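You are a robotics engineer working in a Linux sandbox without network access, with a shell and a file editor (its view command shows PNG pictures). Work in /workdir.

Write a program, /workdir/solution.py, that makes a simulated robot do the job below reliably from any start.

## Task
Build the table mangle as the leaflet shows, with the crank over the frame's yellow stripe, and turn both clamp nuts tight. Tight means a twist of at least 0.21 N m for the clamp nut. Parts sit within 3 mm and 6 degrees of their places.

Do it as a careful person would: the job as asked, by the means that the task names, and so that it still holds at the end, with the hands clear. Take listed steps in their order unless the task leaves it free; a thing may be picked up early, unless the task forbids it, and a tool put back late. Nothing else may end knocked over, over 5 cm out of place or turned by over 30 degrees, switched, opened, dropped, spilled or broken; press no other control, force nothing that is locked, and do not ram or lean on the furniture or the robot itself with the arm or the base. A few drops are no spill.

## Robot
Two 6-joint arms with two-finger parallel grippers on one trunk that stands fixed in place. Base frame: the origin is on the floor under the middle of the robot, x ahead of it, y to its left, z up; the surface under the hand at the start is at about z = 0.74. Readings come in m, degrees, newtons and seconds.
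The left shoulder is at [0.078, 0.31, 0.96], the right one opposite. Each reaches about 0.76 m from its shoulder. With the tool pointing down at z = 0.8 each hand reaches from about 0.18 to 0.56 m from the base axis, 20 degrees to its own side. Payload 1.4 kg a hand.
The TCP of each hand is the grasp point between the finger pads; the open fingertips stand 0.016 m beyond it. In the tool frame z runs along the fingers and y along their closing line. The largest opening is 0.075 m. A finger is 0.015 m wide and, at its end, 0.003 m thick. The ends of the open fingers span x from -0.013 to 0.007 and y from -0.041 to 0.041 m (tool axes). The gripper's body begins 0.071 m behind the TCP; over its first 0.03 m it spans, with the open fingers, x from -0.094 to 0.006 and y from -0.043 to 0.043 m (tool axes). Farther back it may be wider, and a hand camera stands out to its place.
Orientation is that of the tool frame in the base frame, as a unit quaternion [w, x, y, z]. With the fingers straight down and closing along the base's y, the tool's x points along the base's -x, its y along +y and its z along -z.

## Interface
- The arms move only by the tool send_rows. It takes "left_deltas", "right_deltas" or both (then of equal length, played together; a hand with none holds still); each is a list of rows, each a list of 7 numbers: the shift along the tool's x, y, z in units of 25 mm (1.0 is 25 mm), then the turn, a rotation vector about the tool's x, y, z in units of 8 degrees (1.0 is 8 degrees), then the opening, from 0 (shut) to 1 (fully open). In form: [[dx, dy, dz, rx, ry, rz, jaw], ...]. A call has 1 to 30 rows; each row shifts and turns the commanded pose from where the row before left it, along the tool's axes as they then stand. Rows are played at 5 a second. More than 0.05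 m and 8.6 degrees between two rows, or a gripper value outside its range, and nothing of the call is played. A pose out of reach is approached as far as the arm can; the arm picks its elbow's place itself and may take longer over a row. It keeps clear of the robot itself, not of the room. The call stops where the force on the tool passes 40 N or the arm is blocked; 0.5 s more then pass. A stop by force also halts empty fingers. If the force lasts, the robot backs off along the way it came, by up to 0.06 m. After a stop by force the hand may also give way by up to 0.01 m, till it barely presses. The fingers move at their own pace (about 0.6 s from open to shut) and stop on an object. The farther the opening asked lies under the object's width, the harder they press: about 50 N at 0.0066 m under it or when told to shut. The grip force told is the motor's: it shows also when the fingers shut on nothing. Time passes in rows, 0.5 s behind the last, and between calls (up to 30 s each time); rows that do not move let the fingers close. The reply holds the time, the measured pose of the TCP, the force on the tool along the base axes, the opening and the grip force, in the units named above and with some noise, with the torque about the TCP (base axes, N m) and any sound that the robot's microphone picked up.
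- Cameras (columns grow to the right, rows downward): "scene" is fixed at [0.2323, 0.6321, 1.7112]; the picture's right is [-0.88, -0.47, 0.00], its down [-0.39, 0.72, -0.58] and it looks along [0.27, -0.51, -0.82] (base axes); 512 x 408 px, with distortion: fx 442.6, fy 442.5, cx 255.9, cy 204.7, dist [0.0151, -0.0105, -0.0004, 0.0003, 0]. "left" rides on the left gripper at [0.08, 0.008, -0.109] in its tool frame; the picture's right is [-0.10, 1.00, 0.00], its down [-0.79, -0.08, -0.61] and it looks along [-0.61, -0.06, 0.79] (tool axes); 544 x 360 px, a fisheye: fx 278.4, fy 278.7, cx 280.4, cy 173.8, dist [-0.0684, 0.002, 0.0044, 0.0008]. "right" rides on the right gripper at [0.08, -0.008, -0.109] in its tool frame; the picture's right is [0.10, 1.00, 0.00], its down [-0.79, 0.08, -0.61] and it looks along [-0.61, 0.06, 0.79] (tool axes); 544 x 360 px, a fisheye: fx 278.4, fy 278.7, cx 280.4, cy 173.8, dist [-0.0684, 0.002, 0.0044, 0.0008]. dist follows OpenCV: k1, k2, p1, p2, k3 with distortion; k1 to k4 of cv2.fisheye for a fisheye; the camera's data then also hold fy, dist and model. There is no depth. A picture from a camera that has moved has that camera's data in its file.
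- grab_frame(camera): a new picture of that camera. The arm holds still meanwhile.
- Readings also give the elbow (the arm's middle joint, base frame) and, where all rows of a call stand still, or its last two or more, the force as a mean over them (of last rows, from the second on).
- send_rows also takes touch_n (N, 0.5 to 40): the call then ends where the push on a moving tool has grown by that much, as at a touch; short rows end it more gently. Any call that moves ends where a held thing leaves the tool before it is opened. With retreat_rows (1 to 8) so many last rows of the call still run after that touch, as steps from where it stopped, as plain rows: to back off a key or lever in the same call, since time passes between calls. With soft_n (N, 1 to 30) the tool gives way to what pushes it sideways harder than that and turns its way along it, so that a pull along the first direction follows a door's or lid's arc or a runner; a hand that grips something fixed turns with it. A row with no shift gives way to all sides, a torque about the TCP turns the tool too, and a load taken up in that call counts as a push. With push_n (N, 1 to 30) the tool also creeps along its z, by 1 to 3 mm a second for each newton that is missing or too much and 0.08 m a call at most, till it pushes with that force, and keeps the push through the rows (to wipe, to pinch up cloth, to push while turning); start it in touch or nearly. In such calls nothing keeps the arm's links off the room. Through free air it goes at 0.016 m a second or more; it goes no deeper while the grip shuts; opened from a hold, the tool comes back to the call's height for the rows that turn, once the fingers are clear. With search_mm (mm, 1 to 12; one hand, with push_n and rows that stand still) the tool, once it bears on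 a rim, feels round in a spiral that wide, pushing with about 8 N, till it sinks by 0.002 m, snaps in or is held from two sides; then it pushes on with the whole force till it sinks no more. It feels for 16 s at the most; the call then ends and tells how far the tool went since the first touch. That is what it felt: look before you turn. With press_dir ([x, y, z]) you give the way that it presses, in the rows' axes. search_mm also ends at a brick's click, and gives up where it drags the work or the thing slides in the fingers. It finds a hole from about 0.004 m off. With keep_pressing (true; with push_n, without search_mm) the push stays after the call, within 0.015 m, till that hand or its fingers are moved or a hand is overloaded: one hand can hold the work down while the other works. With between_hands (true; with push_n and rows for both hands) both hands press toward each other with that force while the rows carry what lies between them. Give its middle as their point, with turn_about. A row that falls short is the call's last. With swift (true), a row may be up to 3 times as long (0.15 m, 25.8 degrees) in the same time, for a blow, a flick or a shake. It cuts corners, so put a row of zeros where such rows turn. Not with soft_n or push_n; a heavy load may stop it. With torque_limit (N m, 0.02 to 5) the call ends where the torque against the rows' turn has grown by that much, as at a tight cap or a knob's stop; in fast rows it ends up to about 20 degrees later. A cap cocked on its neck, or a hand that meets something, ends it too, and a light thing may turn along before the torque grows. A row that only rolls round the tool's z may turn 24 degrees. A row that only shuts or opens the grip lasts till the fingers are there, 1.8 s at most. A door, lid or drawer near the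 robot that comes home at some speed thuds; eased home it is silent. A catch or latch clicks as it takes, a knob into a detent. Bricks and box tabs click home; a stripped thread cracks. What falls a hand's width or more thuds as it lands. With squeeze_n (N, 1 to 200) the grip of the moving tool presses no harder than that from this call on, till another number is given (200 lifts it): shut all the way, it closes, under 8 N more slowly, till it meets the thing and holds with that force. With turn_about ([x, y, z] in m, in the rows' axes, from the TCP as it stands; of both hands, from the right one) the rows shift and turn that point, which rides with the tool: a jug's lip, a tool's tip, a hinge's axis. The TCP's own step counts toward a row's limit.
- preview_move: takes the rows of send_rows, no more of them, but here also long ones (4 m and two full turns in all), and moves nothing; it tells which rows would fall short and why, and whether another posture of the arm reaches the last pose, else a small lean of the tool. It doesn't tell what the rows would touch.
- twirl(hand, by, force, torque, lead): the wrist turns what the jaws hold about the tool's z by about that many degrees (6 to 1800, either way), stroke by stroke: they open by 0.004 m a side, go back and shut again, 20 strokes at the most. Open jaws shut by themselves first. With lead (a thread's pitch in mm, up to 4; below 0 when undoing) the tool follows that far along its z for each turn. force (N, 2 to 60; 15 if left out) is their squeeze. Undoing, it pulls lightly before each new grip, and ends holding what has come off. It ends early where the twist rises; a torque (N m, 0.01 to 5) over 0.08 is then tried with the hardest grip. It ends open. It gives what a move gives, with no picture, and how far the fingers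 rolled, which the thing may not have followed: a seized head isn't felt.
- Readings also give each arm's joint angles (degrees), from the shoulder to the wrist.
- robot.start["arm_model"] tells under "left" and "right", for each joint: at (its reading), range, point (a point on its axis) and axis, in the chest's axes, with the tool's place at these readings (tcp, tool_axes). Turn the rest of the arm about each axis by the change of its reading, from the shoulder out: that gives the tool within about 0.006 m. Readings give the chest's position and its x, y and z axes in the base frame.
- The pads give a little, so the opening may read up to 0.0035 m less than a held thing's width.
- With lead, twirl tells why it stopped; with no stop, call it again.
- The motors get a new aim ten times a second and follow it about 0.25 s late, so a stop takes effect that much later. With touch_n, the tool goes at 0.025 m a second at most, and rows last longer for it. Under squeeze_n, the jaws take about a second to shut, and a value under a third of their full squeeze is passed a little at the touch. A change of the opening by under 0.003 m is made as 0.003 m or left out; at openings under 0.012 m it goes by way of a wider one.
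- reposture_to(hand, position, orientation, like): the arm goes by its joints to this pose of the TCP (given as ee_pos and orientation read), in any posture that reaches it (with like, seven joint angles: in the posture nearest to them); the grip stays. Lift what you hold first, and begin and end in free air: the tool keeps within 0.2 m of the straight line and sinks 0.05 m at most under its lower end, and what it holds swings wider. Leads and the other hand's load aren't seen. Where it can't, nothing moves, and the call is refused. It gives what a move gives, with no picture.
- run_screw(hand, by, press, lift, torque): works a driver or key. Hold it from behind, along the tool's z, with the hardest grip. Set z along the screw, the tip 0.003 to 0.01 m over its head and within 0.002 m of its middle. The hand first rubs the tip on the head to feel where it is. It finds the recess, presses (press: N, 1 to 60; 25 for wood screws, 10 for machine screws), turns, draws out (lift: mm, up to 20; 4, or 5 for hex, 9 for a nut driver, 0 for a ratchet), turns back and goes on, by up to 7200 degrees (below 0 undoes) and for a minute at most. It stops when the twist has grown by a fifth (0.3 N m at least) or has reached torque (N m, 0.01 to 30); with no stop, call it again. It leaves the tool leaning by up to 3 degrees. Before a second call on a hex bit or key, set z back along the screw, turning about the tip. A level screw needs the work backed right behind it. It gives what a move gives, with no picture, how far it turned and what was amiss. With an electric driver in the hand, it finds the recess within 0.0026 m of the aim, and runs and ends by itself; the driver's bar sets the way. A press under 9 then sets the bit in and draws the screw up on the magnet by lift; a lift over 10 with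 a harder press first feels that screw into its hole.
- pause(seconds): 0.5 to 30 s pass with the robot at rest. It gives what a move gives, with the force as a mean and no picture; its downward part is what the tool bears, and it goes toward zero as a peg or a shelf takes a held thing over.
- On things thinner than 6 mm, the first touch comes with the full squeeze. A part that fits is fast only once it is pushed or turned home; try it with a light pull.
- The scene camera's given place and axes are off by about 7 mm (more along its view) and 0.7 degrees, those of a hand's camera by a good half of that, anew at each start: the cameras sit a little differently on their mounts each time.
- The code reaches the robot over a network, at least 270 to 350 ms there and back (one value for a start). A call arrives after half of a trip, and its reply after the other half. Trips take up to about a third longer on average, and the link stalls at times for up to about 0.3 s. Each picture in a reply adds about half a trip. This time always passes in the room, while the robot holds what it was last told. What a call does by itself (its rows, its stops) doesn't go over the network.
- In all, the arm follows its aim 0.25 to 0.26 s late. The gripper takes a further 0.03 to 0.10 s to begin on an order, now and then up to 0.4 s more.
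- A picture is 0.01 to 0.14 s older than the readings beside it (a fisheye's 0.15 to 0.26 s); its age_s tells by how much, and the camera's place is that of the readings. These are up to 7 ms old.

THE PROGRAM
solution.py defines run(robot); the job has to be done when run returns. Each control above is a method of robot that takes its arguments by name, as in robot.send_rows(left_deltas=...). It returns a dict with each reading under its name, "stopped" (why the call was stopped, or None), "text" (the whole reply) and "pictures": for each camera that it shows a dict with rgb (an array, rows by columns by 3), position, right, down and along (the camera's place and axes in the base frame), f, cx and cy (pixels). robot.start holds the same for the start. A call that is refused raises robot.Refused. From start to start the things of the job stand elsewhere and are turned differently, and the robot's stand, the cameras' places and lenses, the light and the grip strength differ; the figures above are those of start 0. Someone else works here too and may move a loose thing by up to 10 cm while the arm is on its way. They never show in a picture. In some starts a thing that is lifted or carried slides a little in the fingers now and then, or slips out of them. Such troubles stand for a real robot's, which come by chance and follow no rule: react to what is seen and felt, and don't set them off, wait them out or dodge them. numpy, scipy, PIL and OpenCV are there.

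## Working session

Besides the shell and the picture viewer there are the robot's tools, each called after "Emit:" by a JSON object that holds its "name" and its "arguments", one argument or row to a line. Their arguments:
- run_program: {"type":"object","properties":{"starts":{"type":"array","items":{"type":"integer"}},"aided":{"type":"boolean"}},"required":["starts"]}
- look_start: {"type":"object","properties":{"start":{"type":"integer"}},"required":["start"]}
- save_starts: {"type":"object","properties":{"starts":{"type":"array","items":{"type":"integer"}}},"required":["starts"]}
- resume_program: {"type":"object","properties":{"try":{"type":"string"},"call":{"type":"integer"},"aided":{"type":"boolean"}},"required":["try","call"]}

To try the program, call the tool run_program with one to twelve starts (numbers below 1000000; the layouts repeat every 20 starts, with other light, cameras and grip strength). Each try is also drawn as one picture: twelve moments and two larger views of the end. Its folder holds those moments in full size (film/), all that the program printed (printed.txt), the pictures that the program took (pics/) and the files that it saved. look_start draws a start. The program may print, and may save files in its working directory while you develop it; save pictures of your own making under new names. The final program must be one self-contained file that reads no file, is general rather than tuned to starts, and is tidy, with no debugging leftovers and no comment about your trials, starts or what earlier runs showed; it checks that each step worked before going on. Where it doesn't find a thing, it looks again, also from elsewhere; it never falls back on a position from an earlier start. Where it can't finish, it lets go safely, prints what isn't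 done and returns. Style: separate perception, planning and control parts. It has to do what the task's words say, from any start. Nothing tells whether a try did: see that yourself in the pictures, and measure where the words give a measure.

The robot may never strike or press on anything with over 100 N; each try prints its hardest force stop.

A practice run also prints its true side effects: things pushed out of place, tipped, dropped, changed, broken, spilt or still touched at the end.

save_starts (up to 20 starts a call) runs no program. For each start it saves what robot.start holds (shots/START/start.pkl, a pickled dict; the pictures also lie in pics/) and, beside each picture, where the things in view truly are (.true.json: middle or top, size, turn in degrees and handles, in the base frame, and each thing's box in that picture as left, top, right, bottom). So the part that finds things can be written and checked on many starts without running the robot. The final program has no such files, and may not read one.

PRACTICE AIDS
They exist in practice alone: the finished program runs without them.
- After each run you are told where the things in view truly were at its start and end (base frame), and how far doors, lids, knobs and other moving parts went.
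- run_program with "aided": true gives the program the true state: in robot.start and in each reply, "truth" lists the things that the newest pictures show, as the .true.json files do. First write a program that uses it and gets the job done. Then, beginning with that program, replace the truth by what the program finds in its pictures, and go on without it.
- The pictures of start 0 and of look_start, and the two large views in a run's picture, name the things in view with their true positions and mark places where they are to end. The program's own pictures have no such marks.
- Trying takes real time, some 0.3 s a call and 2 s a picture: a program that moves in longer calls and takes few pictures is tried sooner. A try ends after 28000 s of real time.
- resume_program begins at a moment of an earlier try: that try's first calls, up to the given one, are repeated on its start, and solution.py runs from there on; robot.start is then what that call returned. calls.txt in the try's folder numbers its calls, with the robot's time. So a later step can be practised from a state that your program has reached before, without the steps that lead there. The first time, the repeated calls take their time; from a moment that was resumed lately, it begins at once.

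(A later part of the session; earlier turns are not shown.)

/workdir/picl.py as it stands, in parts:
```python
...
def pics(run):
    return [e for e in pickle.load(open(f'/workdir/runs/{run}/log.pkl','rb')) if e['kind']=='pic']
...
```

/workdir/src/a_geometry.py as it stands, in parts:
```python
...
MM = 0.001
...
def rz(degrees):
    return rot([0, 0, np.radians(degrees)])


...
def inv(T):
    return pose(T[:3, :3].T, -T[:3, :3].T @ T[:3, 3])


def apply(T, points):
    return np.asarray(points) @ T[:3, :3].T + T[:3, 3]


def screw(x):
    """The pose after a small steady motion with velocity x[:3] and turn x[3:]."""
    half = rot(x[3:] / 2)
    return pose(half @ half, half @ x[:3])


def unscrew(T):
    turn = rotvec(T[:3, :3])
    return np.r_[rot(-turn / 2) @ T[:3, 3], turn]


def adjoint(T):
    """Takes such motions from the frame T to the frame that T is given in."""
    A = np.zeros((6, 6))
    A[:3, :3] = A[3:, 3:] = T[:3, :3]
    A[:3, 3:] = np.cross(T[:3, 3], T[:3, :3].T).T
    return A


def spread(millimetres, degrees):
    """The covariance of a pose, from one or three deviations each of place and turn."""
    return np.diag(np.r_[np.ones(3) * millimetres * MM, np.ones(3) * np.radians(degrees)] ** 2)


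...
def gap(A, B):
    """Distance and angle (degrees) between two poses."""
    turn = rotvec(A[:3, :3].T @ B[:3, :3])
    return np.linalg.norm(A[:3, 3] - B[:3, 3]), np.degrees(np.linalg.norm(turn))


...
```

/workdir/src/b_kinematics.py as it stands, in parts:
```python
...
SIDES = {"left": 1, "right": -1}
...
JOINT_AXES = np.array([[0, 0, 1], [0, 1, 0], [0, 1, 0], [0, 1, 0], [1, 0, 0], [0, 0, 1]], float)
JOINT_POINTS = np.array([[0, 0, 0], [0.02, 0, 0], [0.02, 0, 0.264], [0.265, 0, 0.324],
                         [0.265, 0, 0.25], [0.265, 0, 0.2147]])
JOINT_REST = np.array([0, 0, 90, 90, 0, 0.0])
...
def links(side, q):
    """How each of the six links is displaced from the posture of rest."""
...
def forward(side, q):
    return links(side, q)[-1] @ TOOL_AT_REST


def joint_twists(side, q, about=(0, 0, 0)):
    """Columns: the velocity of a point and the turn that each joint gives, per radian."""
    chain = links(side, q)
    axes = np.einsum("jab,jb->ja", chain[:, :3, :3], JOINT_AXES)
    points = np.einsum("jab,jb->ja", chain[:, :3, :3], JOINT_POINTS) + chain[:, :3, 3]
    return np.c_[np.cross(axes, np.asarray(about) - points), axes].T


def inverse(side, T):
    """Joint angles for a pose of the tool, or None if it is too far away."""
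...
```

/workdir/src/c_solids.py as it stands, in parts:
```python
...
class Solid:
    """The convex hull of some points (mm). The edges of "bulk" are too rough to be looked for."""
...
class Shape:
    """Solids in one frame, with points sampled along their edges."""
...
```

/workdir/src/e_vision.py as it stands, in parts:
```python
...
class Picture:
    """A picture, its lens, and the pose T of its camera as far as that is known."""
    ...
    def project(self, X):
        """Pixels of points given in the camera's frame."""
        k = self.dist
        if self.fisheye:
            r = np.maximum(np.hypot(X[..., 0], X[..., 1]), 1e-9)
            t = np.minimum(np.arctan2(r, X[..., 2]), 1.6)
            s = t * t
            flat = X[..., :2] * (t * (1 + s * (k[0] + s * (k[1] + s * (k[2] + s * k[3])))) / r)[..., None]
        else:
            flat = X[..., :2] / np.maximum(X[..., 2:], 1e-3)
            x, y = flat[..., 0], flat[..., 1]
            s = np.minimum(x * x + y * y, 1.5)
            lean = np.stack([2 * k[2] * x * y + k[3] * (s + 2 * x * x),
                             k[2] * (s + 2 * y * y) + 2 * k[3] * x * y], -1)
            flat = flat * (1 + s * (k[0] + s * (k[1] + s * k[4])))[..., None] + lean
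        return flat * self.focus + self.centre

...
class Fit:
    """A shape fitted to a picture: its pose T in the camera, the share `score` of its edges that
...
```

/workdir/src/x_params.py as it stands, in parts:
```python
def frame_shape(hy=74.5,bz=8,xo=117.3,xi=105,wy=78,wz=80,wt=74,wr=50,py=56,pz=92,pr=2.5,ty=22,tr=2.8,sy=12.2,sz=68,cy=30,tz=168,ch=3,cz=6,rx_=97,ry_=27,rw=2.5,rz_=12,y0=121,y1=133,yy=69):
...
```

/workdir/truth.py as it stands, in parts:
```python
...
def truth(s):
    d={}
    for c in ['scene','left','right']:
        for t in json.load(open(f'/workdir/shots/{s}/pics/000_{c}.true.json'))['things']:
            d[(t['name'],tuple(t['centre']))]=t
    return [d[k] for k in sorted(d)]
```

View /workdir/v/a.png

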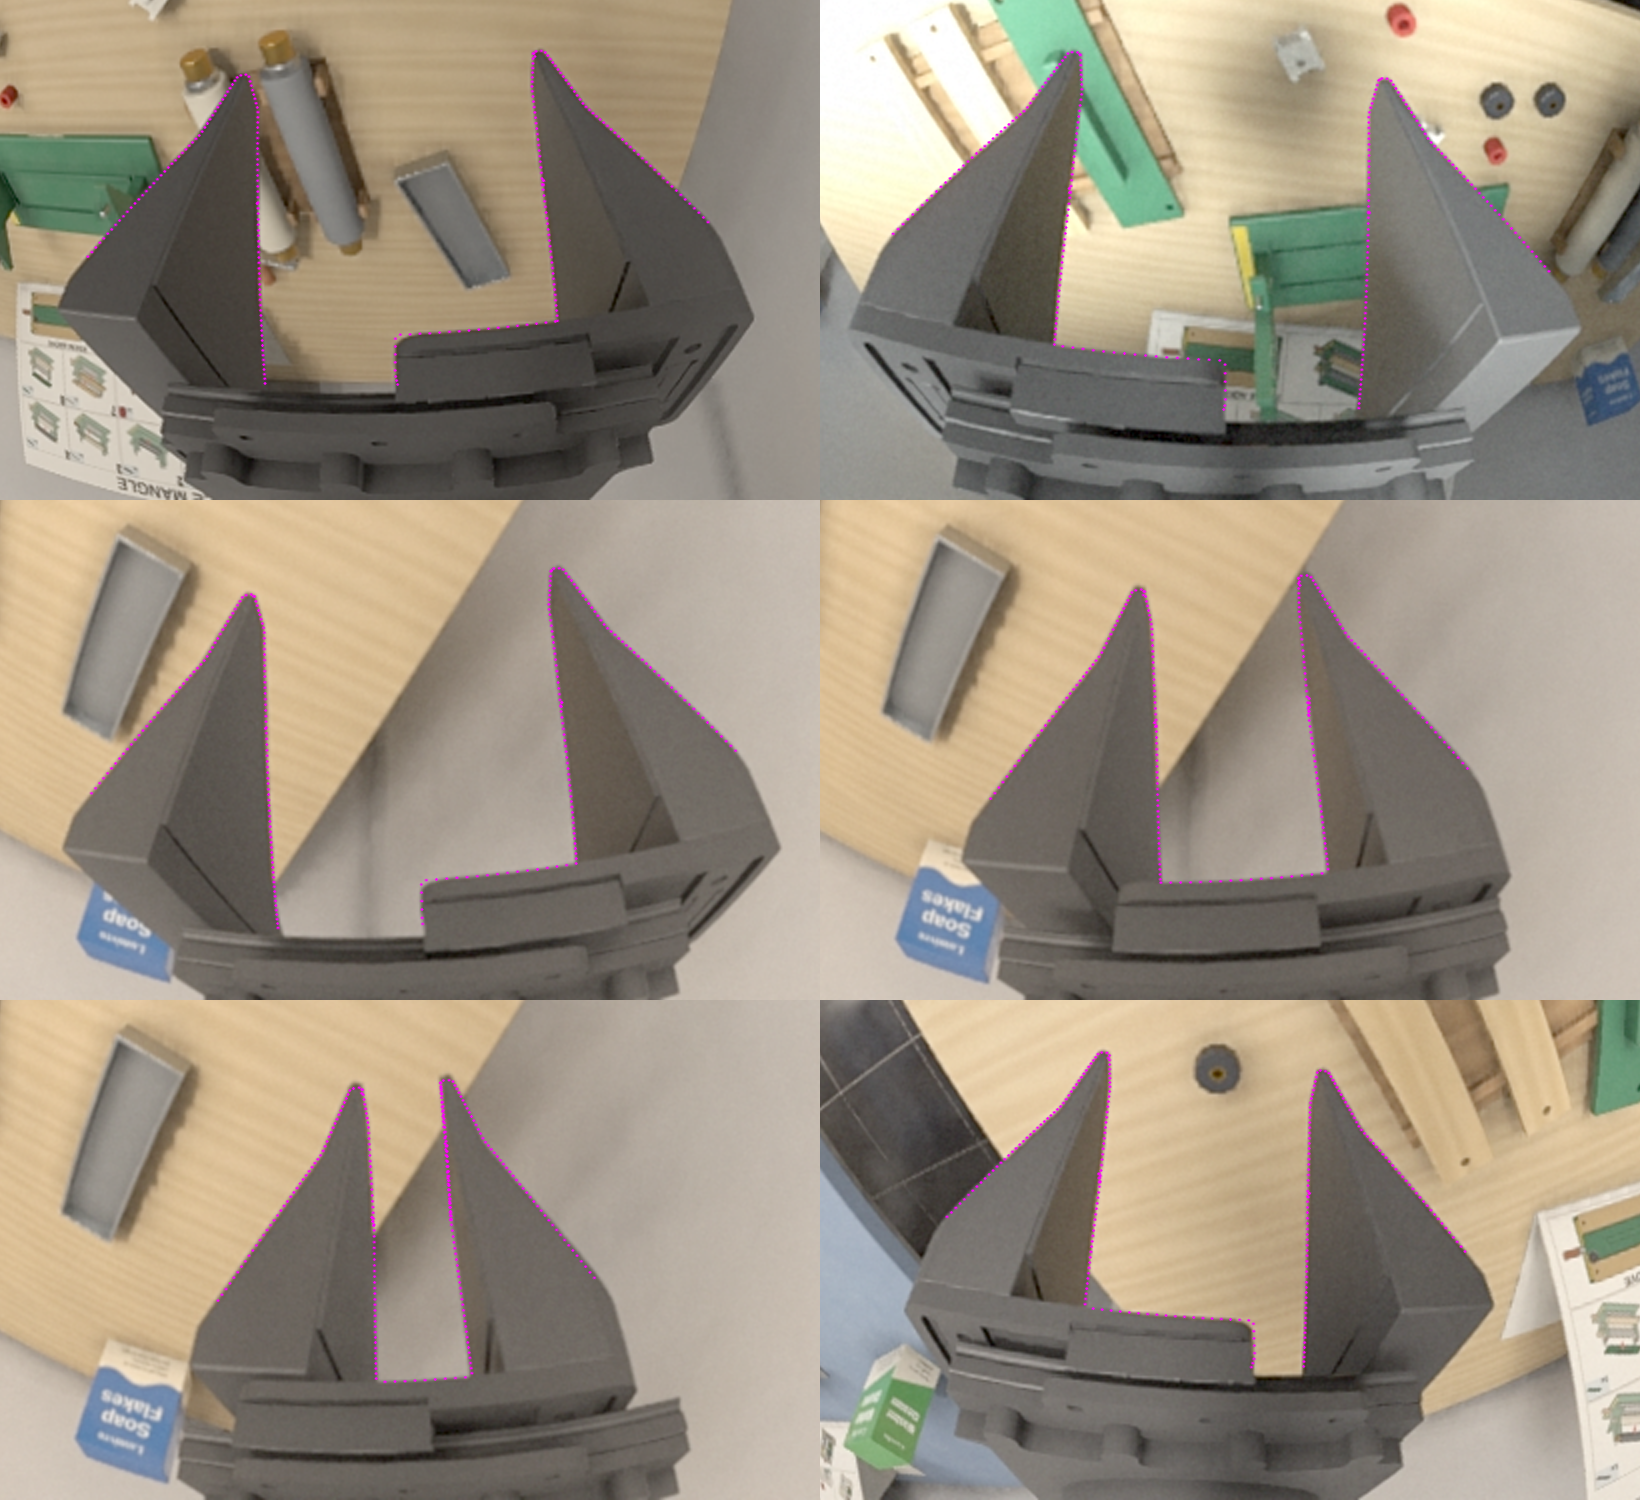

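```bash
cd /workdir; cat > src/f_belief.py <<'E'
# ======================================================================================
# Perception: one Kalman filter over the arms' errors and the poses of all things
# ======================================================================================

class Belief:
    """The joint covariance of its members, each of which has six unknowns."""

    SIZE = 6 * 28

    def __init__(self):
        self.cov = np.zeros((self.SIZE, self.SIZE))
        self.members = []

    def enrol(self, member, cov):
        at = slice(6 * len(self.members), 6 * len(self.members) + 6)
        self.members.append(member)
        self.cov[at, at] = cov
        return at

    def rewrite(self, at, J, noise):
        """The unknowns `at` become J times all unknowns, plus noise."""
        rows = J @ self.cov
        self.cov[at], self.cov[:, at] = rows, rows.T
        self.cov[at, at] = rows @ J.T + noise

    def learn(self, camera, thing, fit):
        """Takes in a fit of the thing in a picture of that camera."""
        damp = np.linalg.inv(np.eye(6) + fit.curvature @ spread(0.15, 0.07))
        H, g, total = damp @ fit.curvature, damp @ fit.slope, np.zeros(self.SIZE)
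        for _ in range(3):
            T, J = thing.seen_from(camera)
            gain = self.cov @ J.T @ np.linalg.inv(np.eye(6) + H @ J @ self.cov @ J.T)
            step = gain @ (g - H @ (unscrew(inv(fit.T) @ T) - J @ total)) - total
            total += step
            for member in self.members:
                member.nudge(step[member.at])
        self.cov -= gain @ H @ J @ self.cov
        self.cov = (self.cov + self.cov.T) / 2


class Joints:
    """An arm's joint readings q, and the offsets by which the true angles differ from them."""

    def __init__(self, belief, side):
        self.side, self.q, self.offsets = side, JOINT_REST.copy(), np.zeros(6)
        self.at = belief.enrol(self, np.diag(np.radians([1.5, 3, 3.5, 4, 2, 3]) ** 2))

    def nudge(self, x):
        self.offsets += np.degrees(x)

    def pose(self):
        return forward(self.side, self.q + self.offsets)

    def sway(self):
        J = np.zeros((6, Belief.SIZE))
        J[:, self.at] = joint_twists(self.side, self.q + self.offsets)
        return J


class Body:
    """Something with an uncertain pose T on its parent (None for the robot's base)."""

    def __init__(self, belief, parent, T, cov):
        self.belief, self.parent, self.T = belief, parent, T
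        self.at = belief.enrol(self, cov)

    def nudge(self, x):
        self.T = self.T @ screw(x)

    def pose(self):
        return self.parent.pose() @ self.T if self.parent else self.T

    def sway(self):
        """How the body moves in the base frame with each unknown."""
        J = self.parent.sway() if self.parent else np.zeros((6, Belief.SIZE))
        J[:, self.at] = adjoint(self.pose())
        return J

    def seen_from(self, other):
        """The pose in the other's frame, and how it moves (in own axes) with each unknown."""
        T = self.pose()
        return inv(other.pose()) @ T, adjoint(inv(T)) @ (self.sway() - other.sway())

    def doubt(self, other):
        J = self.seen_from(other)[1]
        return J @ self.belief.cov @ J.T

    def put(self, parent, T, cov):
        """Forgets what was known: the body is at about T on this parent."""
        self.parent, self.T = parent, T
        self.belief.rewrite(self.at, np.zeros((6, Belief.SIZE)), cov)

    def hand_over(self, parent, noise, keep=np.eye(6)):
        """The body stays where it is but rides on a new parent; `keep` picks what is still known."""
        self.T, J = self.seen_from(parent)
        self.parent = parent
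        self.belief.rewrite(self.at, keep @ J, noise)

    def loosen(self, noise):
        self.belief.cov[self.at, self.at] += noise


class Rig:
    """Where one hand and its camera truly are, given the arm's readings."""

    PLAY = spread(1.5, 0.3)

    def __init__(self, belief, side, reading):
        self.side = side
        self.joints = Joints(belief, side)
        self.hand = Body(belief, self.joints, np.eye(4), self.PLAY)
        self.mount = inv(self.tool_reading(reading)) @ Picture(reading["pictures"][side]).T
        self.camera = Body(belief, self.hand, self.mount, spread(np.array([2.5, 2.5, 4.5]), 0.3))
        self.read(reading)

    def tool_reading(self, reading):
        w, *xyz = reading[self.side + "_orientation"]
        return pose(Rotation.from_quat([*xyz, w]).as_matrix(), reading[self.side + "_ee_pos"])

    def read(self, reading):
        self.opening = reading[self.side + "_finger_gap"]
        self.follow(self.tool_reading(reading))

    def follow(self, T):
        """Takes the tool's pose as read. The play of the links changes as the arm moves."""
        distance, angle = gap(forward(self.side, self.joints.q), T)
        q = inverse(self.side, T)
        self.joints.q = self.joints.q if q is None else q
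        if distance > 0.5 * MM or angle > 0.3:
            keep = math.exp(-(distance + 2 * MM * angle + 3 * MM) / 0.2)
            J = np.zeros((6, Belief.SIZE))
            J[:, self.hand.at] = keep * np.eye(6)
            self.hand.T = screw(keep * unscrew(self.hand.T))
            self.hand.belief.rewrite(self.hand.at, J, (1 - keep ** 2) * self.PLAY)

    def tool_at(self, q):
        return forward(self.side, q + self.joints.offsets) @ self.hand.T

    def joints_for(self, T):
        """The readings at which the tool truly is at T, or None."""
        q = inverse(self.side, T @ inv(self.hand.T))
        return None if q is None else q - self.joints.offsets

    @property
    def shape(self):
        return hand_shape(self.side, round(self.opening / MM * 2) / 2)


E
python - <<'E'
s=open('/workdir/src/e_vision.py').read()
s=s.replace("flat = X[..., :2] / np.maximum(X[..., 2:], 1e-3)","flat = X[..., :2] / np.maximum(X[..., 2:], 1e-3)")
open('/workdir/src/e_vision.py','w').write(s)
E
cat > src/d_shapes.py <<'E'
@functools.lru_cache(64)
def hand_shape(side, opening):
    """The gripper with its camera, in the tool's frame, at an opening in millimetres."""
    cuts = [(14.3, (5.7, -5.8), (0.3, 3.2)), (-7.4, (3.3, -22), (0.2, 8.5)),
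            (-50, (6.2, -68), (4.6, 22.9)), (-70, (6.2, -94), (4.6, 25))]
    half, mirror, solids = opening / 2, SIDES[side], []
    for sign in (1, -1):
        rings = [[(x, sign * (half + y), z) for x in xs for y in ys] for z, xs, ys in cuts]
        solids += [Solid(a + b, paint) for a, b, paint in zip(rings, rings[1:], ("finger", "finger", "bulk"))]
    solids += [box((-20, 6.2), (mirror * (half - 34.8), mirror * (half + 5)), (-72, -65.1), "finger"),
               box((-90, 0), (-47, 47), (-98, -71), "bulk"),
               rod(2, (-200, -98), 33, "bulk", (-44, 0), sides=8)]
    return Shape(solids)


E
cat > r2.py <<'E'
from lib import *
FP=dict(hy=73.4, bz=9.6, xo=118.0, xi=104.9, wy=77.9, wz=79.8, wt=75.0, wr=45.2, py=57.0, pz=92.2, pr=2.7, ty=22.1, tr=2.2, sy=13.4, sz=65.5, cy=29.6, tz=167.4, ch=2.3, cz=5.1, rx_=97.3, ry_=28.2, rz_=14.3, y0=120.2, y1=133.4, yy=69.4)
def calibrate(run,st,verbose=True):
    d=pickle.load(open(f'shots/{st}/start.pkl','rb')); P=[e for e in pics(run) if e['cam']!='scene']
    from truth import truth
    t=[x for x in truth(st) if x['name']=='mangle frame'][0]
    B=Belief(); R={s:Rig(B,s,d) for s in SIDES}; base=Body(B,None,np.eye(4),np.zeros((6,6)))
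    F=Body(B,None,pose(rz(t['yaw']),[*t['centre'][:2],.74]),spread(np.array([.4,.4,.1]),np.array([.01,.01,.3]))); S=frame_shape(**FP)
    out=[]
    for rep in range(2):
      for i,e in enumerate(P):
        r=R[e['cam']]; pic=Picture(e['rep']['pictures'][e['cam']]); r.follow(pic.T@inv(r.mount)); t0=time.time()
        if rep==0 and i%4==0:
            T,J=r.hand.seen_from(r.camera); f=Fit(pic,r.shape,T,r.hand.doubt(r.camera),[]); B.learn(r.camera,r.hand,f)
        pic.own=[(r.shape,inv(r.camera.T))]
        T,J=F.seen_from(r.camera); f=Fit(pic,S,T,F.doubt(r.camera),pic.own)
        if f.score>.35 and f.count>25: B.learn(r.camera,F,f)
        if verbose and f.count: print(i,e['cam'],round(f.score,2),int(f.count),f.motion*[1e3,1e3,1e3,57,57,57],round(f.surprise,1),round(time.time()-t0,2))
        if rep: pic.T=r.camera.pose(); pic.frame=(S,inv(pic.T)@F.pose()); pic.sc=f.score; out.append(pic)
      verbose=False
    for r in R.values(): print(r.joints.offsets,unscrew(inv(r.mount)@r.camera.T)*[1e3,1e3,1e3,57,57,57])
    return out
if __name__=='__main__':
    V=calibrate('004_start12',12); pickle.dump(V,open('v004.pkl','wb'))
E
python r2.py
```

```text
0 right 0.68 47 [ 2.29 -9.6  -0.88 -1.93  0.31 -1.74] 0.8 0.06
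1 right 0.18 36 [ 0.48  0.2   0.91 -0.06 -0.04  0.01] 0.4 0.02
2 right 0.65 777 [  3.42  -3.06 -11.31  -2.6   -1.44   1.09] 8.2 0.21
3 right 0.48 708 [-2.04 -3.86  2.72 -1.26  0.1   0.05] 4.8 0.05
4 right 0.6 765 [-5.94 -2.87  2.49 -0.54 -0.   -0.02] 4.3 0.06
5 right 0.56 774 [-3.2  -3.16 -8.03 -0.3  -0.29  0.05] 5.8 0.05
6 right 0.59 618 [  6.3    0.39 -10.77  -0.42  -0.92   0.3 ] 6.6 0.04
7 right 0.61 768 [-2.12  1.14  4.94 -0.45 -0.23 -0.08] 4.9 0.05
8 right 0.58 631 [-4.12  0.23 -7.41 -0.07 -0.42  0.08] 5.9 0.06
9 right 0.34 425 [ 4.56  3.05  4.42  0.39 -0.42 -0.85] 4.2 0.04
10 right 0.56 702 [ 2.86  3.82 -3.06 -0.61 -0.28  0.21] 4.3 0.05
11 right 0.58 788 [ 6.33  5.41 -1.42 -0.56 -0.78 -0.08] 6.0 0.06
12 right 0.54 549 [ 3.15 -0.08 -2.45 -0.42 -0.13 -0.24] 2.7 0.07
13 right 0.57 744 [-3.95 -2.61 -3.33 -0.03 -0.44  0.29] 3.7 0.05
14 right 0.65 656 [ 5.55  6.29  0.56 -0.24 -0.2  -0.13] 5.8 0.05
15 right 0.49 209 [-6.52  2.1  10.81  0.52  1.04  0.21] 5.7 0.02
16 right 0.54 307 [-1.06  2.02  2.16  0.36  0.32 -0.05] 2.7 0.04
17 right 0.78 24 [-6.76 -1.79  7.73 -0.28  0.85 -0.05] 4.1 0.01
20 left 0.67 120 [ -1.06  -7.25 -11.24   0.91   1.69  -1.81] 1.7 0.09
21 left 0.63 760 [ 1.88  9.07  8.84  1.48  0.11 -0.67] 5.4 0.06
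22 left 0.53 711 [0.44 8.94 3.96 0.38 0.4  0.08] 2.8 0.05
23 left 0.57 701 [ 1.1   1.11  3.79  0.23 -0.38  0.26] 2.3 0.05
24 left 0.57 666 [-0.09  2.2  -1.06  0.25  0.09 -0.05] 1.6 0.06
25 left 0.61 516 [-0.39 -1.32 -2.43 -0.18  0.36 -0.14] 1.4 0.04
26 left 0.61 257 [ 2.93 -1.5  -0.23  0.01 -0.18 -0.28] 1.9 0.04
27 left 0.6 418 [ 1.85  0.49  0.03 -0.04  0.04  0.02] 1.5 0.04
29 left 0.55 624 [ 3.53 -1.9  -1.97  0.05  0.55 -0.12] 3.5 0.04
30 left 0.57 165 [ 2.76 -4.53 -5.61 -0.65  0.38 -0.37] 3.0 0.03
31 left 0.55 373 [ 0.25  1.44 -1.71  0.02  0.44 -0.03] 2.2 0.03
[ 2.18 -0.14  0.58  0.51 -2.45  1.68] [ 3.37 -1.35 -5.78 -0.18  0.05  0.06]
[ 0.86 -2.32  2.56 -4.65 -0.71  1.4 ] [-0.89 -1.25  6.26 -0.08  0.43  0.14]
```

```bash
cd /workdir; python - <<'E'
s=open('r2.py').read().replace("      verbose=False\n","")
s=s.replace("if verbose and f.count:","if verbose==rep+1 and f.count:")
exec(s.split("if __name__")[0])
calibrate('004_start12',12,2)
calibrate('006_start14',14,1)
E
```

```text
0 right 0.59 47 [-5.47  9.54  4.43  0.68  0.7  -0.71] 6.4 0.02
1 right 0.17 29 [-0.   -0.37 -0.03 -0.02 -0.    0.01] 0.2 0.02
2 right 0.65 790 [ 2.59  1.95 -4.94 -0.42 -0.66  0.18] 4.2 0.06
3 right 0.48 712 [-0.91  1.25  2.98 -0.45  0.1  -0.01] 3.7 0.06
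4 right 0.6 768 [-3.95  0.76  2.74  0.05 -0.1  -0.18] 3.8 0.06
5 right 0.56 771 [-3.53 -0.93 -5.14 -0.06 -0.26 -0.04] 4.9 0.06
6 right 0.59 617 [ 3.29  1.32 -7.97 -0.13 -0.66  0.17] 5.3 0.05
7 right 0.61 771 [-2.66  1.82  3.84 -0.25 -0.21 -0.17] 4.3 0.06
8 right 0.58 635 [-3.73  0.68 -6.21  0.14 -0.48 -0.  ] 5.6 0.06
9 right 0.65 405 [ 1.04  7.05  1.66 -0.6   0.    0.1 ] 6.1 0.05
10 right 0.56 701 [-0.69  0.3  -3.77 -0.23 -0.14 -0.02] 2.6 0.06
11 right 0.58 788 [ 4.31  4.   -1.3  -0.44 -0.68 -0.12] 4.7 0.07
12 right 0.54 549 [ 2.45  0.04 -2.08 -0.37 -0.14 -0.25] 2.3 0.06
13 right 0.57 744 [-3.17 -2.34 -3.19 -0.01 -0.46  0.22] 3.4 0.06
14 right 0.65 659 [ 4.56  5.68  0.04 -0.17 -0.19 -0.15] 5.1 0.07
15 right 0.49 210 [-5.    0.96  8.36  0.51  0.82  0.26] 4.7 0.03
16 right 0.55 305 [-0.92  1.54  1.86  0.34  0.28 -0.02] 2.3 0.03
17 right 0.8 23 [-5.52 -2.18  6.57 -0.29  0.71 -0.  ] 3.6 0.02
20 left 0.66 117 [-0.75 -6.14 -3.91 -0.34  0.19 -0.13] 3.8 0.03
21 left 0.63 773 [ 0.    4.19  4.51  0.41 -0.48  0.06] 3.5 0.07
22 left 0.53 709 [-0.73  2.91  1.5   0.28 -0.08  0.15] 1.6 0.07
23 left 0.58 702 [ 0.58  0.82  3.    0.04 -0.39  0.3 ] 2.3 0.07
24 left 0.57 664 [-0.28  2.59 -0.22  0.28 -0.06 -0.02] 1.7 0.07
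25 left 0.6 516 [-0.72 -0.43 -1.49 -0.22  0.12  0.04] 1.0 0.06
26 left 0.62 254 [ 2.63 -1.34  0.03 -0.05 -0.26 -0.19] 1.8 0.05
27 left 0.6 420 [ 1.46  0.81  0.67  0.01 -0.03  0.07] 1.3 0.05
29 left 0.56 629 [ 2.58 -1.63 -1.54  0.09  0.41 -0.07] 2.8 0.06
30 left 0.59 165 [ 2.41 -3.89 -4.63 -0.64  0.24 -0.28] 2.8 0.04
31 left 0.55 372 [ 0.01  1.54 -1.3   0.08  0.44 -0.  ] 2.2 0.04
[ 2.18 -0.14  0.58  0.51 -2.45  1.68] [ 3.37 -1.35 -5.78 -0.18  0.05  0.06]
[ 0.86 -2.32  2.56 -4.65 -0.71  1.4 ] [-0.89 -1.25  6.26 -0.08  0.43  0.14]
0 right 0.68 588 [ 0.09 -6.71 -5.88  0.25 -2.    4.78] 1.8 0.41
1 right 0.69 775 [ 2.16  1.45  1.01 -0.2  -0.09  0.12] 2.1 0.07
2 right 0.71 587 [ 0.41 -1.34 -1.53 -0.19  0.01 -0.05] 1.1 0.05
3 right 0.7 411 [-3.57  2.49  1.17 -0.42  0.51  0.17] 3.2 0.05
4 right 0.64 620 [ 5.17  1.87 -0.01 -0.03 -0.28 -0.45] 3.5 0.08
5 right 0.62 796 [-2.92 -4.76 -1.45 -0.27  0.02 -0.08] 3.0 0.07
6 right 0.69 567 [ 0.86  4.26 -2.19 -0.11  0.43 -0.03] 3.7 0.06
7 right 0.67 948 [ 1.52 -0.44 -0.14 -0.15 -0.14 -0.22] 1.1 0.07
8 right 0.69 678 [-1.54  1.22  0.11 -0.13  0.37  0.29] 2.1 0.08
9 right 0.76 410 [-0.53  0.79  4.37 -0.15 -0.02  0.17] 3.5 0.05
10 right 0.72 565 [ 3.55  1.71 -2.4  -0.01 -0.29 -0.25] 2.4 0.06
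11 right 0.69 608 [-2.64  1.1   0.7  -0.12  0.13  0.3 ] 1.9 0.06
12 right 0.7 687 [ 1.59  2.05  0.22 -0.03  0.09 -0.1 ] 1.8 0.08
13 right 0.66 591 [-3.25 -0.28  0.07 -0.36  0.16  0.26] 2.3 0.06
14 right 0.68 719 [ 1.83 -0.86 -0.12 -0.12 -0.09  0.03] 1.3 0.06
15 right 0.7 423 [-1.24  1.1   4.44  0.    0.09  0.31] 3.5 0.06
16 right 0.69 651 [-0.05 -1.82 -3.93 -0.47 -0.26 -0.08] 2.5 0.08
17 right 0.67 593 [-1.18  3.21  2.16 -0.05  0.46  0.38] 3.7 0.06
18 right 0.62 618 [-1.51 -0.28 -3.52 -0.24  0.16 -0.19] 2.6 0.06
19 right 0.71 760 [ 0.17  1.08  1.52 -0.07  0.36  0.05] 2.2 0.07
20 left 0.66 584 [37.06  7.43 25.53  3.76 -4.6  -0.92] 2.6 0.35
21 left 0.64 743 [ 3.76  3.5   5.52  0.78  0.14 -0.03] 4.4 0.06
22 left 0.6 685 [-4.12  0.25  3.69  0.79 -0.4   0.03] 3.9 0.06
23 left 0.58 609 [-0.65 -4.59 -6.33 -0.48  0.56  0.12] 4.1 0.06
24 left 0.76 373 [ 1.6   1.37  0.57 -0.01 -0.09  0.1 ] 1.5 0.08
25 left 0.57 695 [-5.58  3.38  3.01  0.57  0.51  0.32] 4.0 0.06
26 left 0.64 759 [-1.77 -5.4  -8.38 -1.05  0.26  0.21] 5.6 0.06
27 left 0.62 552 [ 9.69 -2.34  2.13  0.11 -0.45 -0.11] 5.4 0.06
28 left 0.67 432 [-0.12  3.66  0.    0.3  -0.32  0.38] 2.9 0.06
29 left 0.62 516 [-0.66 -2.2  -2.27 -0.16 -0.15  0.18] 2.5 0.05
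30 left 0.59 545 [ 4.02  2.57  7.38  0.67 -0.37  0.02] 4.9 0.06
31 left 0.66 506 [ 0.59 -3.29 -5.5  -0.6  -0.19  0.09] 3.4 0.06
32 left 0.64 762 [-8.47  0.79 -1.63  0.19  0.42  0.35] 5.5 0.08
33 left 0.61 771 [-4.3  -1.95  0.53  0.18  0.35  0.13] 3.7 0.06
34 left 0.51 585 [-1.84 -5.03 -1.86 -0.2  -0.07  0.09] 3.6 0.06
35 left 0.08 754 [ 2.8   1.08  0.21  0.12 -0.43  0.37] 3.0 0.05
36 left 0.66 458 [ 2.85 -2.49 -3.59 -0.04  0.07  0.08] 3.5 0.08
37 left 0.6 588 [-6.97 -0.01  1.62  0.54  0.14  0.24] 4.7 0.06
38 left 0.57 732 [ 0.9   0.34  0.41  0.78  0.09 -0.16] 3.3 0.06
39 left 0.65 642 [ 0.72 -3.88 -4.28 -0.7  -0.02  0.11] 2.9 0.06
[ 1.43  3.   -3.1   6.1   1.62  0.14] [ 1.65  5.87 -2.29  0.15  0.12  0.16]
[ 0.02 -1.52  2.32 -1.34  0.14 -4.65] [-1.9   4.2   5.18 -0.06  0.49  0.02]
```

```bash
cd /workdir; cat > r3.py <<'E'
from lib import *
exec(open('r2.py').read().split("if __name__")[0].replace("        if rep: pic.T","        if rep and f.score>.45 and f.count>250: DATA.append(dict(run=run,side=r.side,q=r.joints.q.copy(),T=f.T,H=f.curvature,mount=r.mount,cam=r.camera.T.copy(),F=F.pose(),off=r.joints.offsets.copy(),cmd=e.get('cmd')))\n        if rep: pic.T"))
DATA=[]
for run,st in [('004_start12',12)]+[(f'006_start{s}',s) for s in(5,8,14,16)]: calibrate(run,st,0)
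pickle.dump(DATA,open('kin2.pkl','wb'))
E
python r3.py; cat > r4.py <<'E'
from lib import *
from scipy.optimize import least_squares
D=pickle.load(open('kin2.pkl','rb'))
COM=np.array([[0,0,0],[.02,0,.132],[.14,0,.31],[.28,0,.28],[.275,0,.24],[.262,0,.18]]); MASS=np.array([0,1.2,1.0,.45,.4,.7])
def torque(side,q):
    C=links(side,q); c=[apply(T,p) for T,p in zip(C,COM)]
    return np.array([sum((C[j][:3,:3]@JOINT_AXES[j])@np.cross(c[k]-apply(C[j],JOINT_POINTS[j]),[0,0,-9.8*MASS[k]]) for k in range(j,6)) for j in range(6)])
U=np.array([1e-3]*3+[.01745]*3)
for mode in ['off','off grav','off base','off base grav','off base grav gain','off base grav tool','off base grav dir']:
  tot=[]; print(mode)
  for run in sorted({d['run'] for d in D}):
    for side in SIDES:
        O=[d for d in D if d['run']==run and d['side']==side]
        if len(O)<12: continue
        TQ=[torque(side,o['q']) for o in O]
        DIR=[np.clip((inverse(side,o['cmd'])-o['q'])/.3,-1,1) if o['cmd'] is not None else np.zeros(6) for o in O]
        def res(x,raw=False):
            x=x.reshape(-1,6); r=[]
            for o,tq,di in zip(O,TQ,DIR):
                dq=x[0]+x[2]*tq*('grav' in mode)+x[4]*('gain' in mode)*(o['q']-JOINT_REST)/100+x[6]*di*('dir' in mode)
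                Tt=forward(side,o['q']+dq)@screw(x[5]*U*('tool' in mode))
                Tm=screw(x[3]*U*('base' in mode)+x[7]*U*[1,1,0,0,0,1]*.1)@o['F']@inv(o['T'])@inv(O[-1]['cam']@screw(x[1]*U*.1))
                r.append(unscrew(inv(Tt)@Tm)/U)
            r=np.array(r)
            return r if raw else np.r_[(r/[1,1,1,.2,.2,.2]).ravel(),(x/5).ravel()]
        s=least_squares(res,np.zeros(48)); r=res(s.x,True); tot.append(r); x=s.x.reshape(-1,6)
        if mode.count(' ')>=1 and len(sys.argv)>1: print('  ',run[4:],side[0],np.sqrt((r**2).mean(0)),{'grav':x[2],'base':x[3],'gain':x[4],'tool':x[5],'dir':x[6]}[mode.split()[-1]])
  print('  rms',np.sqrt((np.vstack(tot)**2).mean(0)))
E
python r4.py
```

```text
[ 2.18 -0.14  0.58  0.51 -2.45  1.68] [ 3.37 -1.35 -5.78 -0.18  0.05  0.06]
[ 0.86 -2.32  2.56 -4.65 -0.71  1.4 ] [-0.89 -1.25  6.26 -0.08  0.43  0.14]
[ 1.67  0.39  0.6   1.99 -2.23  2.6 ] [ 1.65  4.73  5.82 -0.12 -0.01 -0.25]
[-0.39  0.43  0.23  1.81 -1.05  1.15] [-3.27  1.01 -1.07 -0.24  0.18  0.46]
[-0.84 -2.6   3.55 -4.25 -1.29 -0.76] [-0.44  2.03 -1.05  0.22  0.44 -0.14]
[-0.17 -1.12  1.09 -1.02  0.69 -0.94] [ 4.26 -0.37 -1.72 -0.33 -0.11  0.29]
[ 1.43  3.   -3.1   6.1   1.62  0.14] [ 1.65  5.87 -2.29  0.15  0.12  0.16]
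[ 0.02 -1.52  2.32 -1.34  0.14 -4.65] [-1.9   4.2   5.18 -0.06  0.49  0.02]
[-1.35 -1.56  2.52 -2.36  1.82  0.35] [-1.56 -5.6   6.82 -0.23  0.26  0.22]
[-0.45  1.84 -1.69  3.76 -1.47  2.84] [ 1.44  0.61 -4.83 -0.28  0.19  0.1 ]
off
  rms [1.16 1.12 1.16 0.22 0.18 0.18]
off grav
  rms [1.15 1.12 1.07 0.22 0.16 0.17]
off base
  rms [0.82 0.95 0.84 0.17 0.15 0.17]
off base grav
  rms [0.83 0.93 0.79 0.15 0.12 0.17]
off base grav gain
  rms [0.8  0.9  0.65 0.15 0.11 0.15]
off base grav tool
  rms [0.77 0.91 0.78 0.15 0.11 0.17]
off base grav dir
  rms [0.83 0.93 0.79 0.15 0.12 0.17]
```

```bash
cd /workdir; sed -i "s/^for mode in .*/for mode in ['off','off base']:/; s/if mode.count(' ')>=1 and len(sys.argv)>1: print.*/print('  ',run[4:],side[0],np.sqrt((r**2).mean(0)),x[0],O[-1]['off'],x[3])/" r4.py; python r4.py
```

```text
off
   start12 r [1.43 1.1  1.18 0.35 0.24 0.16] [ 2.84 -0.87  0.66 -4.47 -0.82  1.29] [ 0.86 -2.31  2.55 -4.65 -0.72  1.35] [-0.  0. -0. -0. -0.  0.]
   start14 l [1.47 1.39 1.14 0.19 0.22 0.16] [ 2.73  1.1  -0.47  5.55  1.76  0.44] [ 1.43  3.   -3.1   6.1   1.62  0.14] [-0.  0. -0.  0. -0.  0.]
   start14 r [1.09 0.91 1.15 0.24 0.17 0.16] [ 0.83 -0.19  0.39 -0.91  0.15 -4.91] [-0.08 -1.37  2.13 -1.3   0.12 -4.86] [ 0.  0. -0. -0. -0. -0.]
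   start16 l [0.91 0.78 1.09 0.26 0.13 0.14] [-2.23 -0.26  0.64 -1.83  1.73 -0.22] [-1.35 -1.56  2.52 -2.36  1.82  0.35] [ 0.  0. -0.  0.  0.  0.]
   start16 r [0.91 1.24 0.95 0.18 0.22 0.18] [-1.73  0.21  0.57  3.35 -1.42  2.1 ] [-0.38  1.79 -1.61  3.74 -1.47  2.85] [ 0.  0.  0. -0. -0. -0.]
   start5 l [1.54 0.91 1.23 0.19 0.1  0.18] [ 2.03  0.01  1.1   1.89 -2.15  2.61] [ 1.67  0.39  0.6   1.99 -2.23  2.6 ] [ 0.  0.  0.  0. -0. -0.]
   start5 r [1.   1.16 1.04 0.18 0.2  0.17] [-0.77 -0.02  0.7   1.72 -1.09  0.66] [-0.42  0.48  0.16  1.83 -1.05  1.01] [-0.  0. -0.  0.  0. -0.]
   start8 l [1.02 1.37 1.69 0.21 0.15 0.23] [-2.09 -0.79  1.26 -3.96 -1.37 -1.53] [-0.84 -2.6   3.55 -4.25 -1.29 -0.76] [ 0.  0.  0. -0. -0. -0.]
   start8 r [0.95 1.12 0.7  0.2  0.15 0.19] [ 0.47 -0.57  0.49 -1.1   0.67 -0.56] [-0.05 -1.2   1.19 -1.04  0.69 -0.89] [0. 0. 0. 0. 0. 0.]
  rms [1.16 1.12 1.16 0.22 0.18 0.18]
off base
   start12 r [0.69 0.74 0.9  0.29 0.18 0.16] [ 3.91 -0.65 -0.21 -3.79 -1.08  0.25] [ 0.86 -2.31  2.55 -4.65 -0.72  1.35] [ 0.33  4.36  0.96 -0.25 -0.11  1.99]
   start14 l [0.82 1.01 0.99 0.15 0.14 0.16] [ 4.09  0.82 -0.62  6.56  1.53  1.47] [ 1.43  3.   -3.1   6.1   1.62  0.14] [-3.35 -6.92  6.47  0.15  0.46  4.47]
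   start14 r [0.8  0.83 0.86 0.15 0.11 0.16] [-2.05  0.79  0.21 -0.81  0.59 -5.33] [-0.08 -1.37  2.13 -1.3   0.12 -4.86] [-2.14  6.27  1.81 -0.08  1.05 -1.91]
   start16 l [0.82 0.8  0.63 0.2  0.1  0.18] [ 0.33  0.52  0.8  -2.14  1.27 -0.16] [-1.35 -1.56  2.52 -2.36  1.82  0.35] [-0.94 -3.01 -0.72  0.03  0.86  1.26]
   start16 r [0.88 1.15 0.87 0.11 0.22 0.19] [-4.14  0.72  0.79  3.29 -1.23  2.3 ] [-0.38  1.79 -1.61  3.74 -1.47  2.85] [-0.96 -2.48  0.38 -0.2   0.72 -3.88]
   start5 l [0.89 0.77 0.66 0.11 0.12 0.17] [ 4.9   0.97  0.77  1.97 -2.8   3.09] [ 1.67  0.39  0.6   1.99 -2.23  2.6 ] [-3.72 -8.53  2.16 -0.02  1.1   3.87]
   start5 r [0.85 0.91 0.83 0.14 0.19 0.17] [-2.62  0.25  0.33  2.39 -0.82  0.27] [-0.42  0.48  0.16  1.83 -1.05  1.01] [-1.86  3.61  4.47 -0.09  0.65 -2.7 ]
   start8 l [0.81 1.2  1.05 0.2  0.1  0.17] [ 1.02  0.8   0.07 -3.57 -2.09 -1.14] [-0.84 -2.6   3.55 -4.25 -1.29 -0.76] [-2.26 -8.65  2.19  0.01  1.22  1.15]
   start8 r [0.72 0.92 0.7  0.14 0.12 0.16] [-2.67  0.75  1.11 -2.18  1.25 -0.39] [-0.05 -1.2   1.19 -1.04  0.69 -0.89] [-1.71  3.67 -4.25  0.01  1.12 -2.22]
  rms [0.82 0.95 0.84 0.17 0.15 0.17]
```

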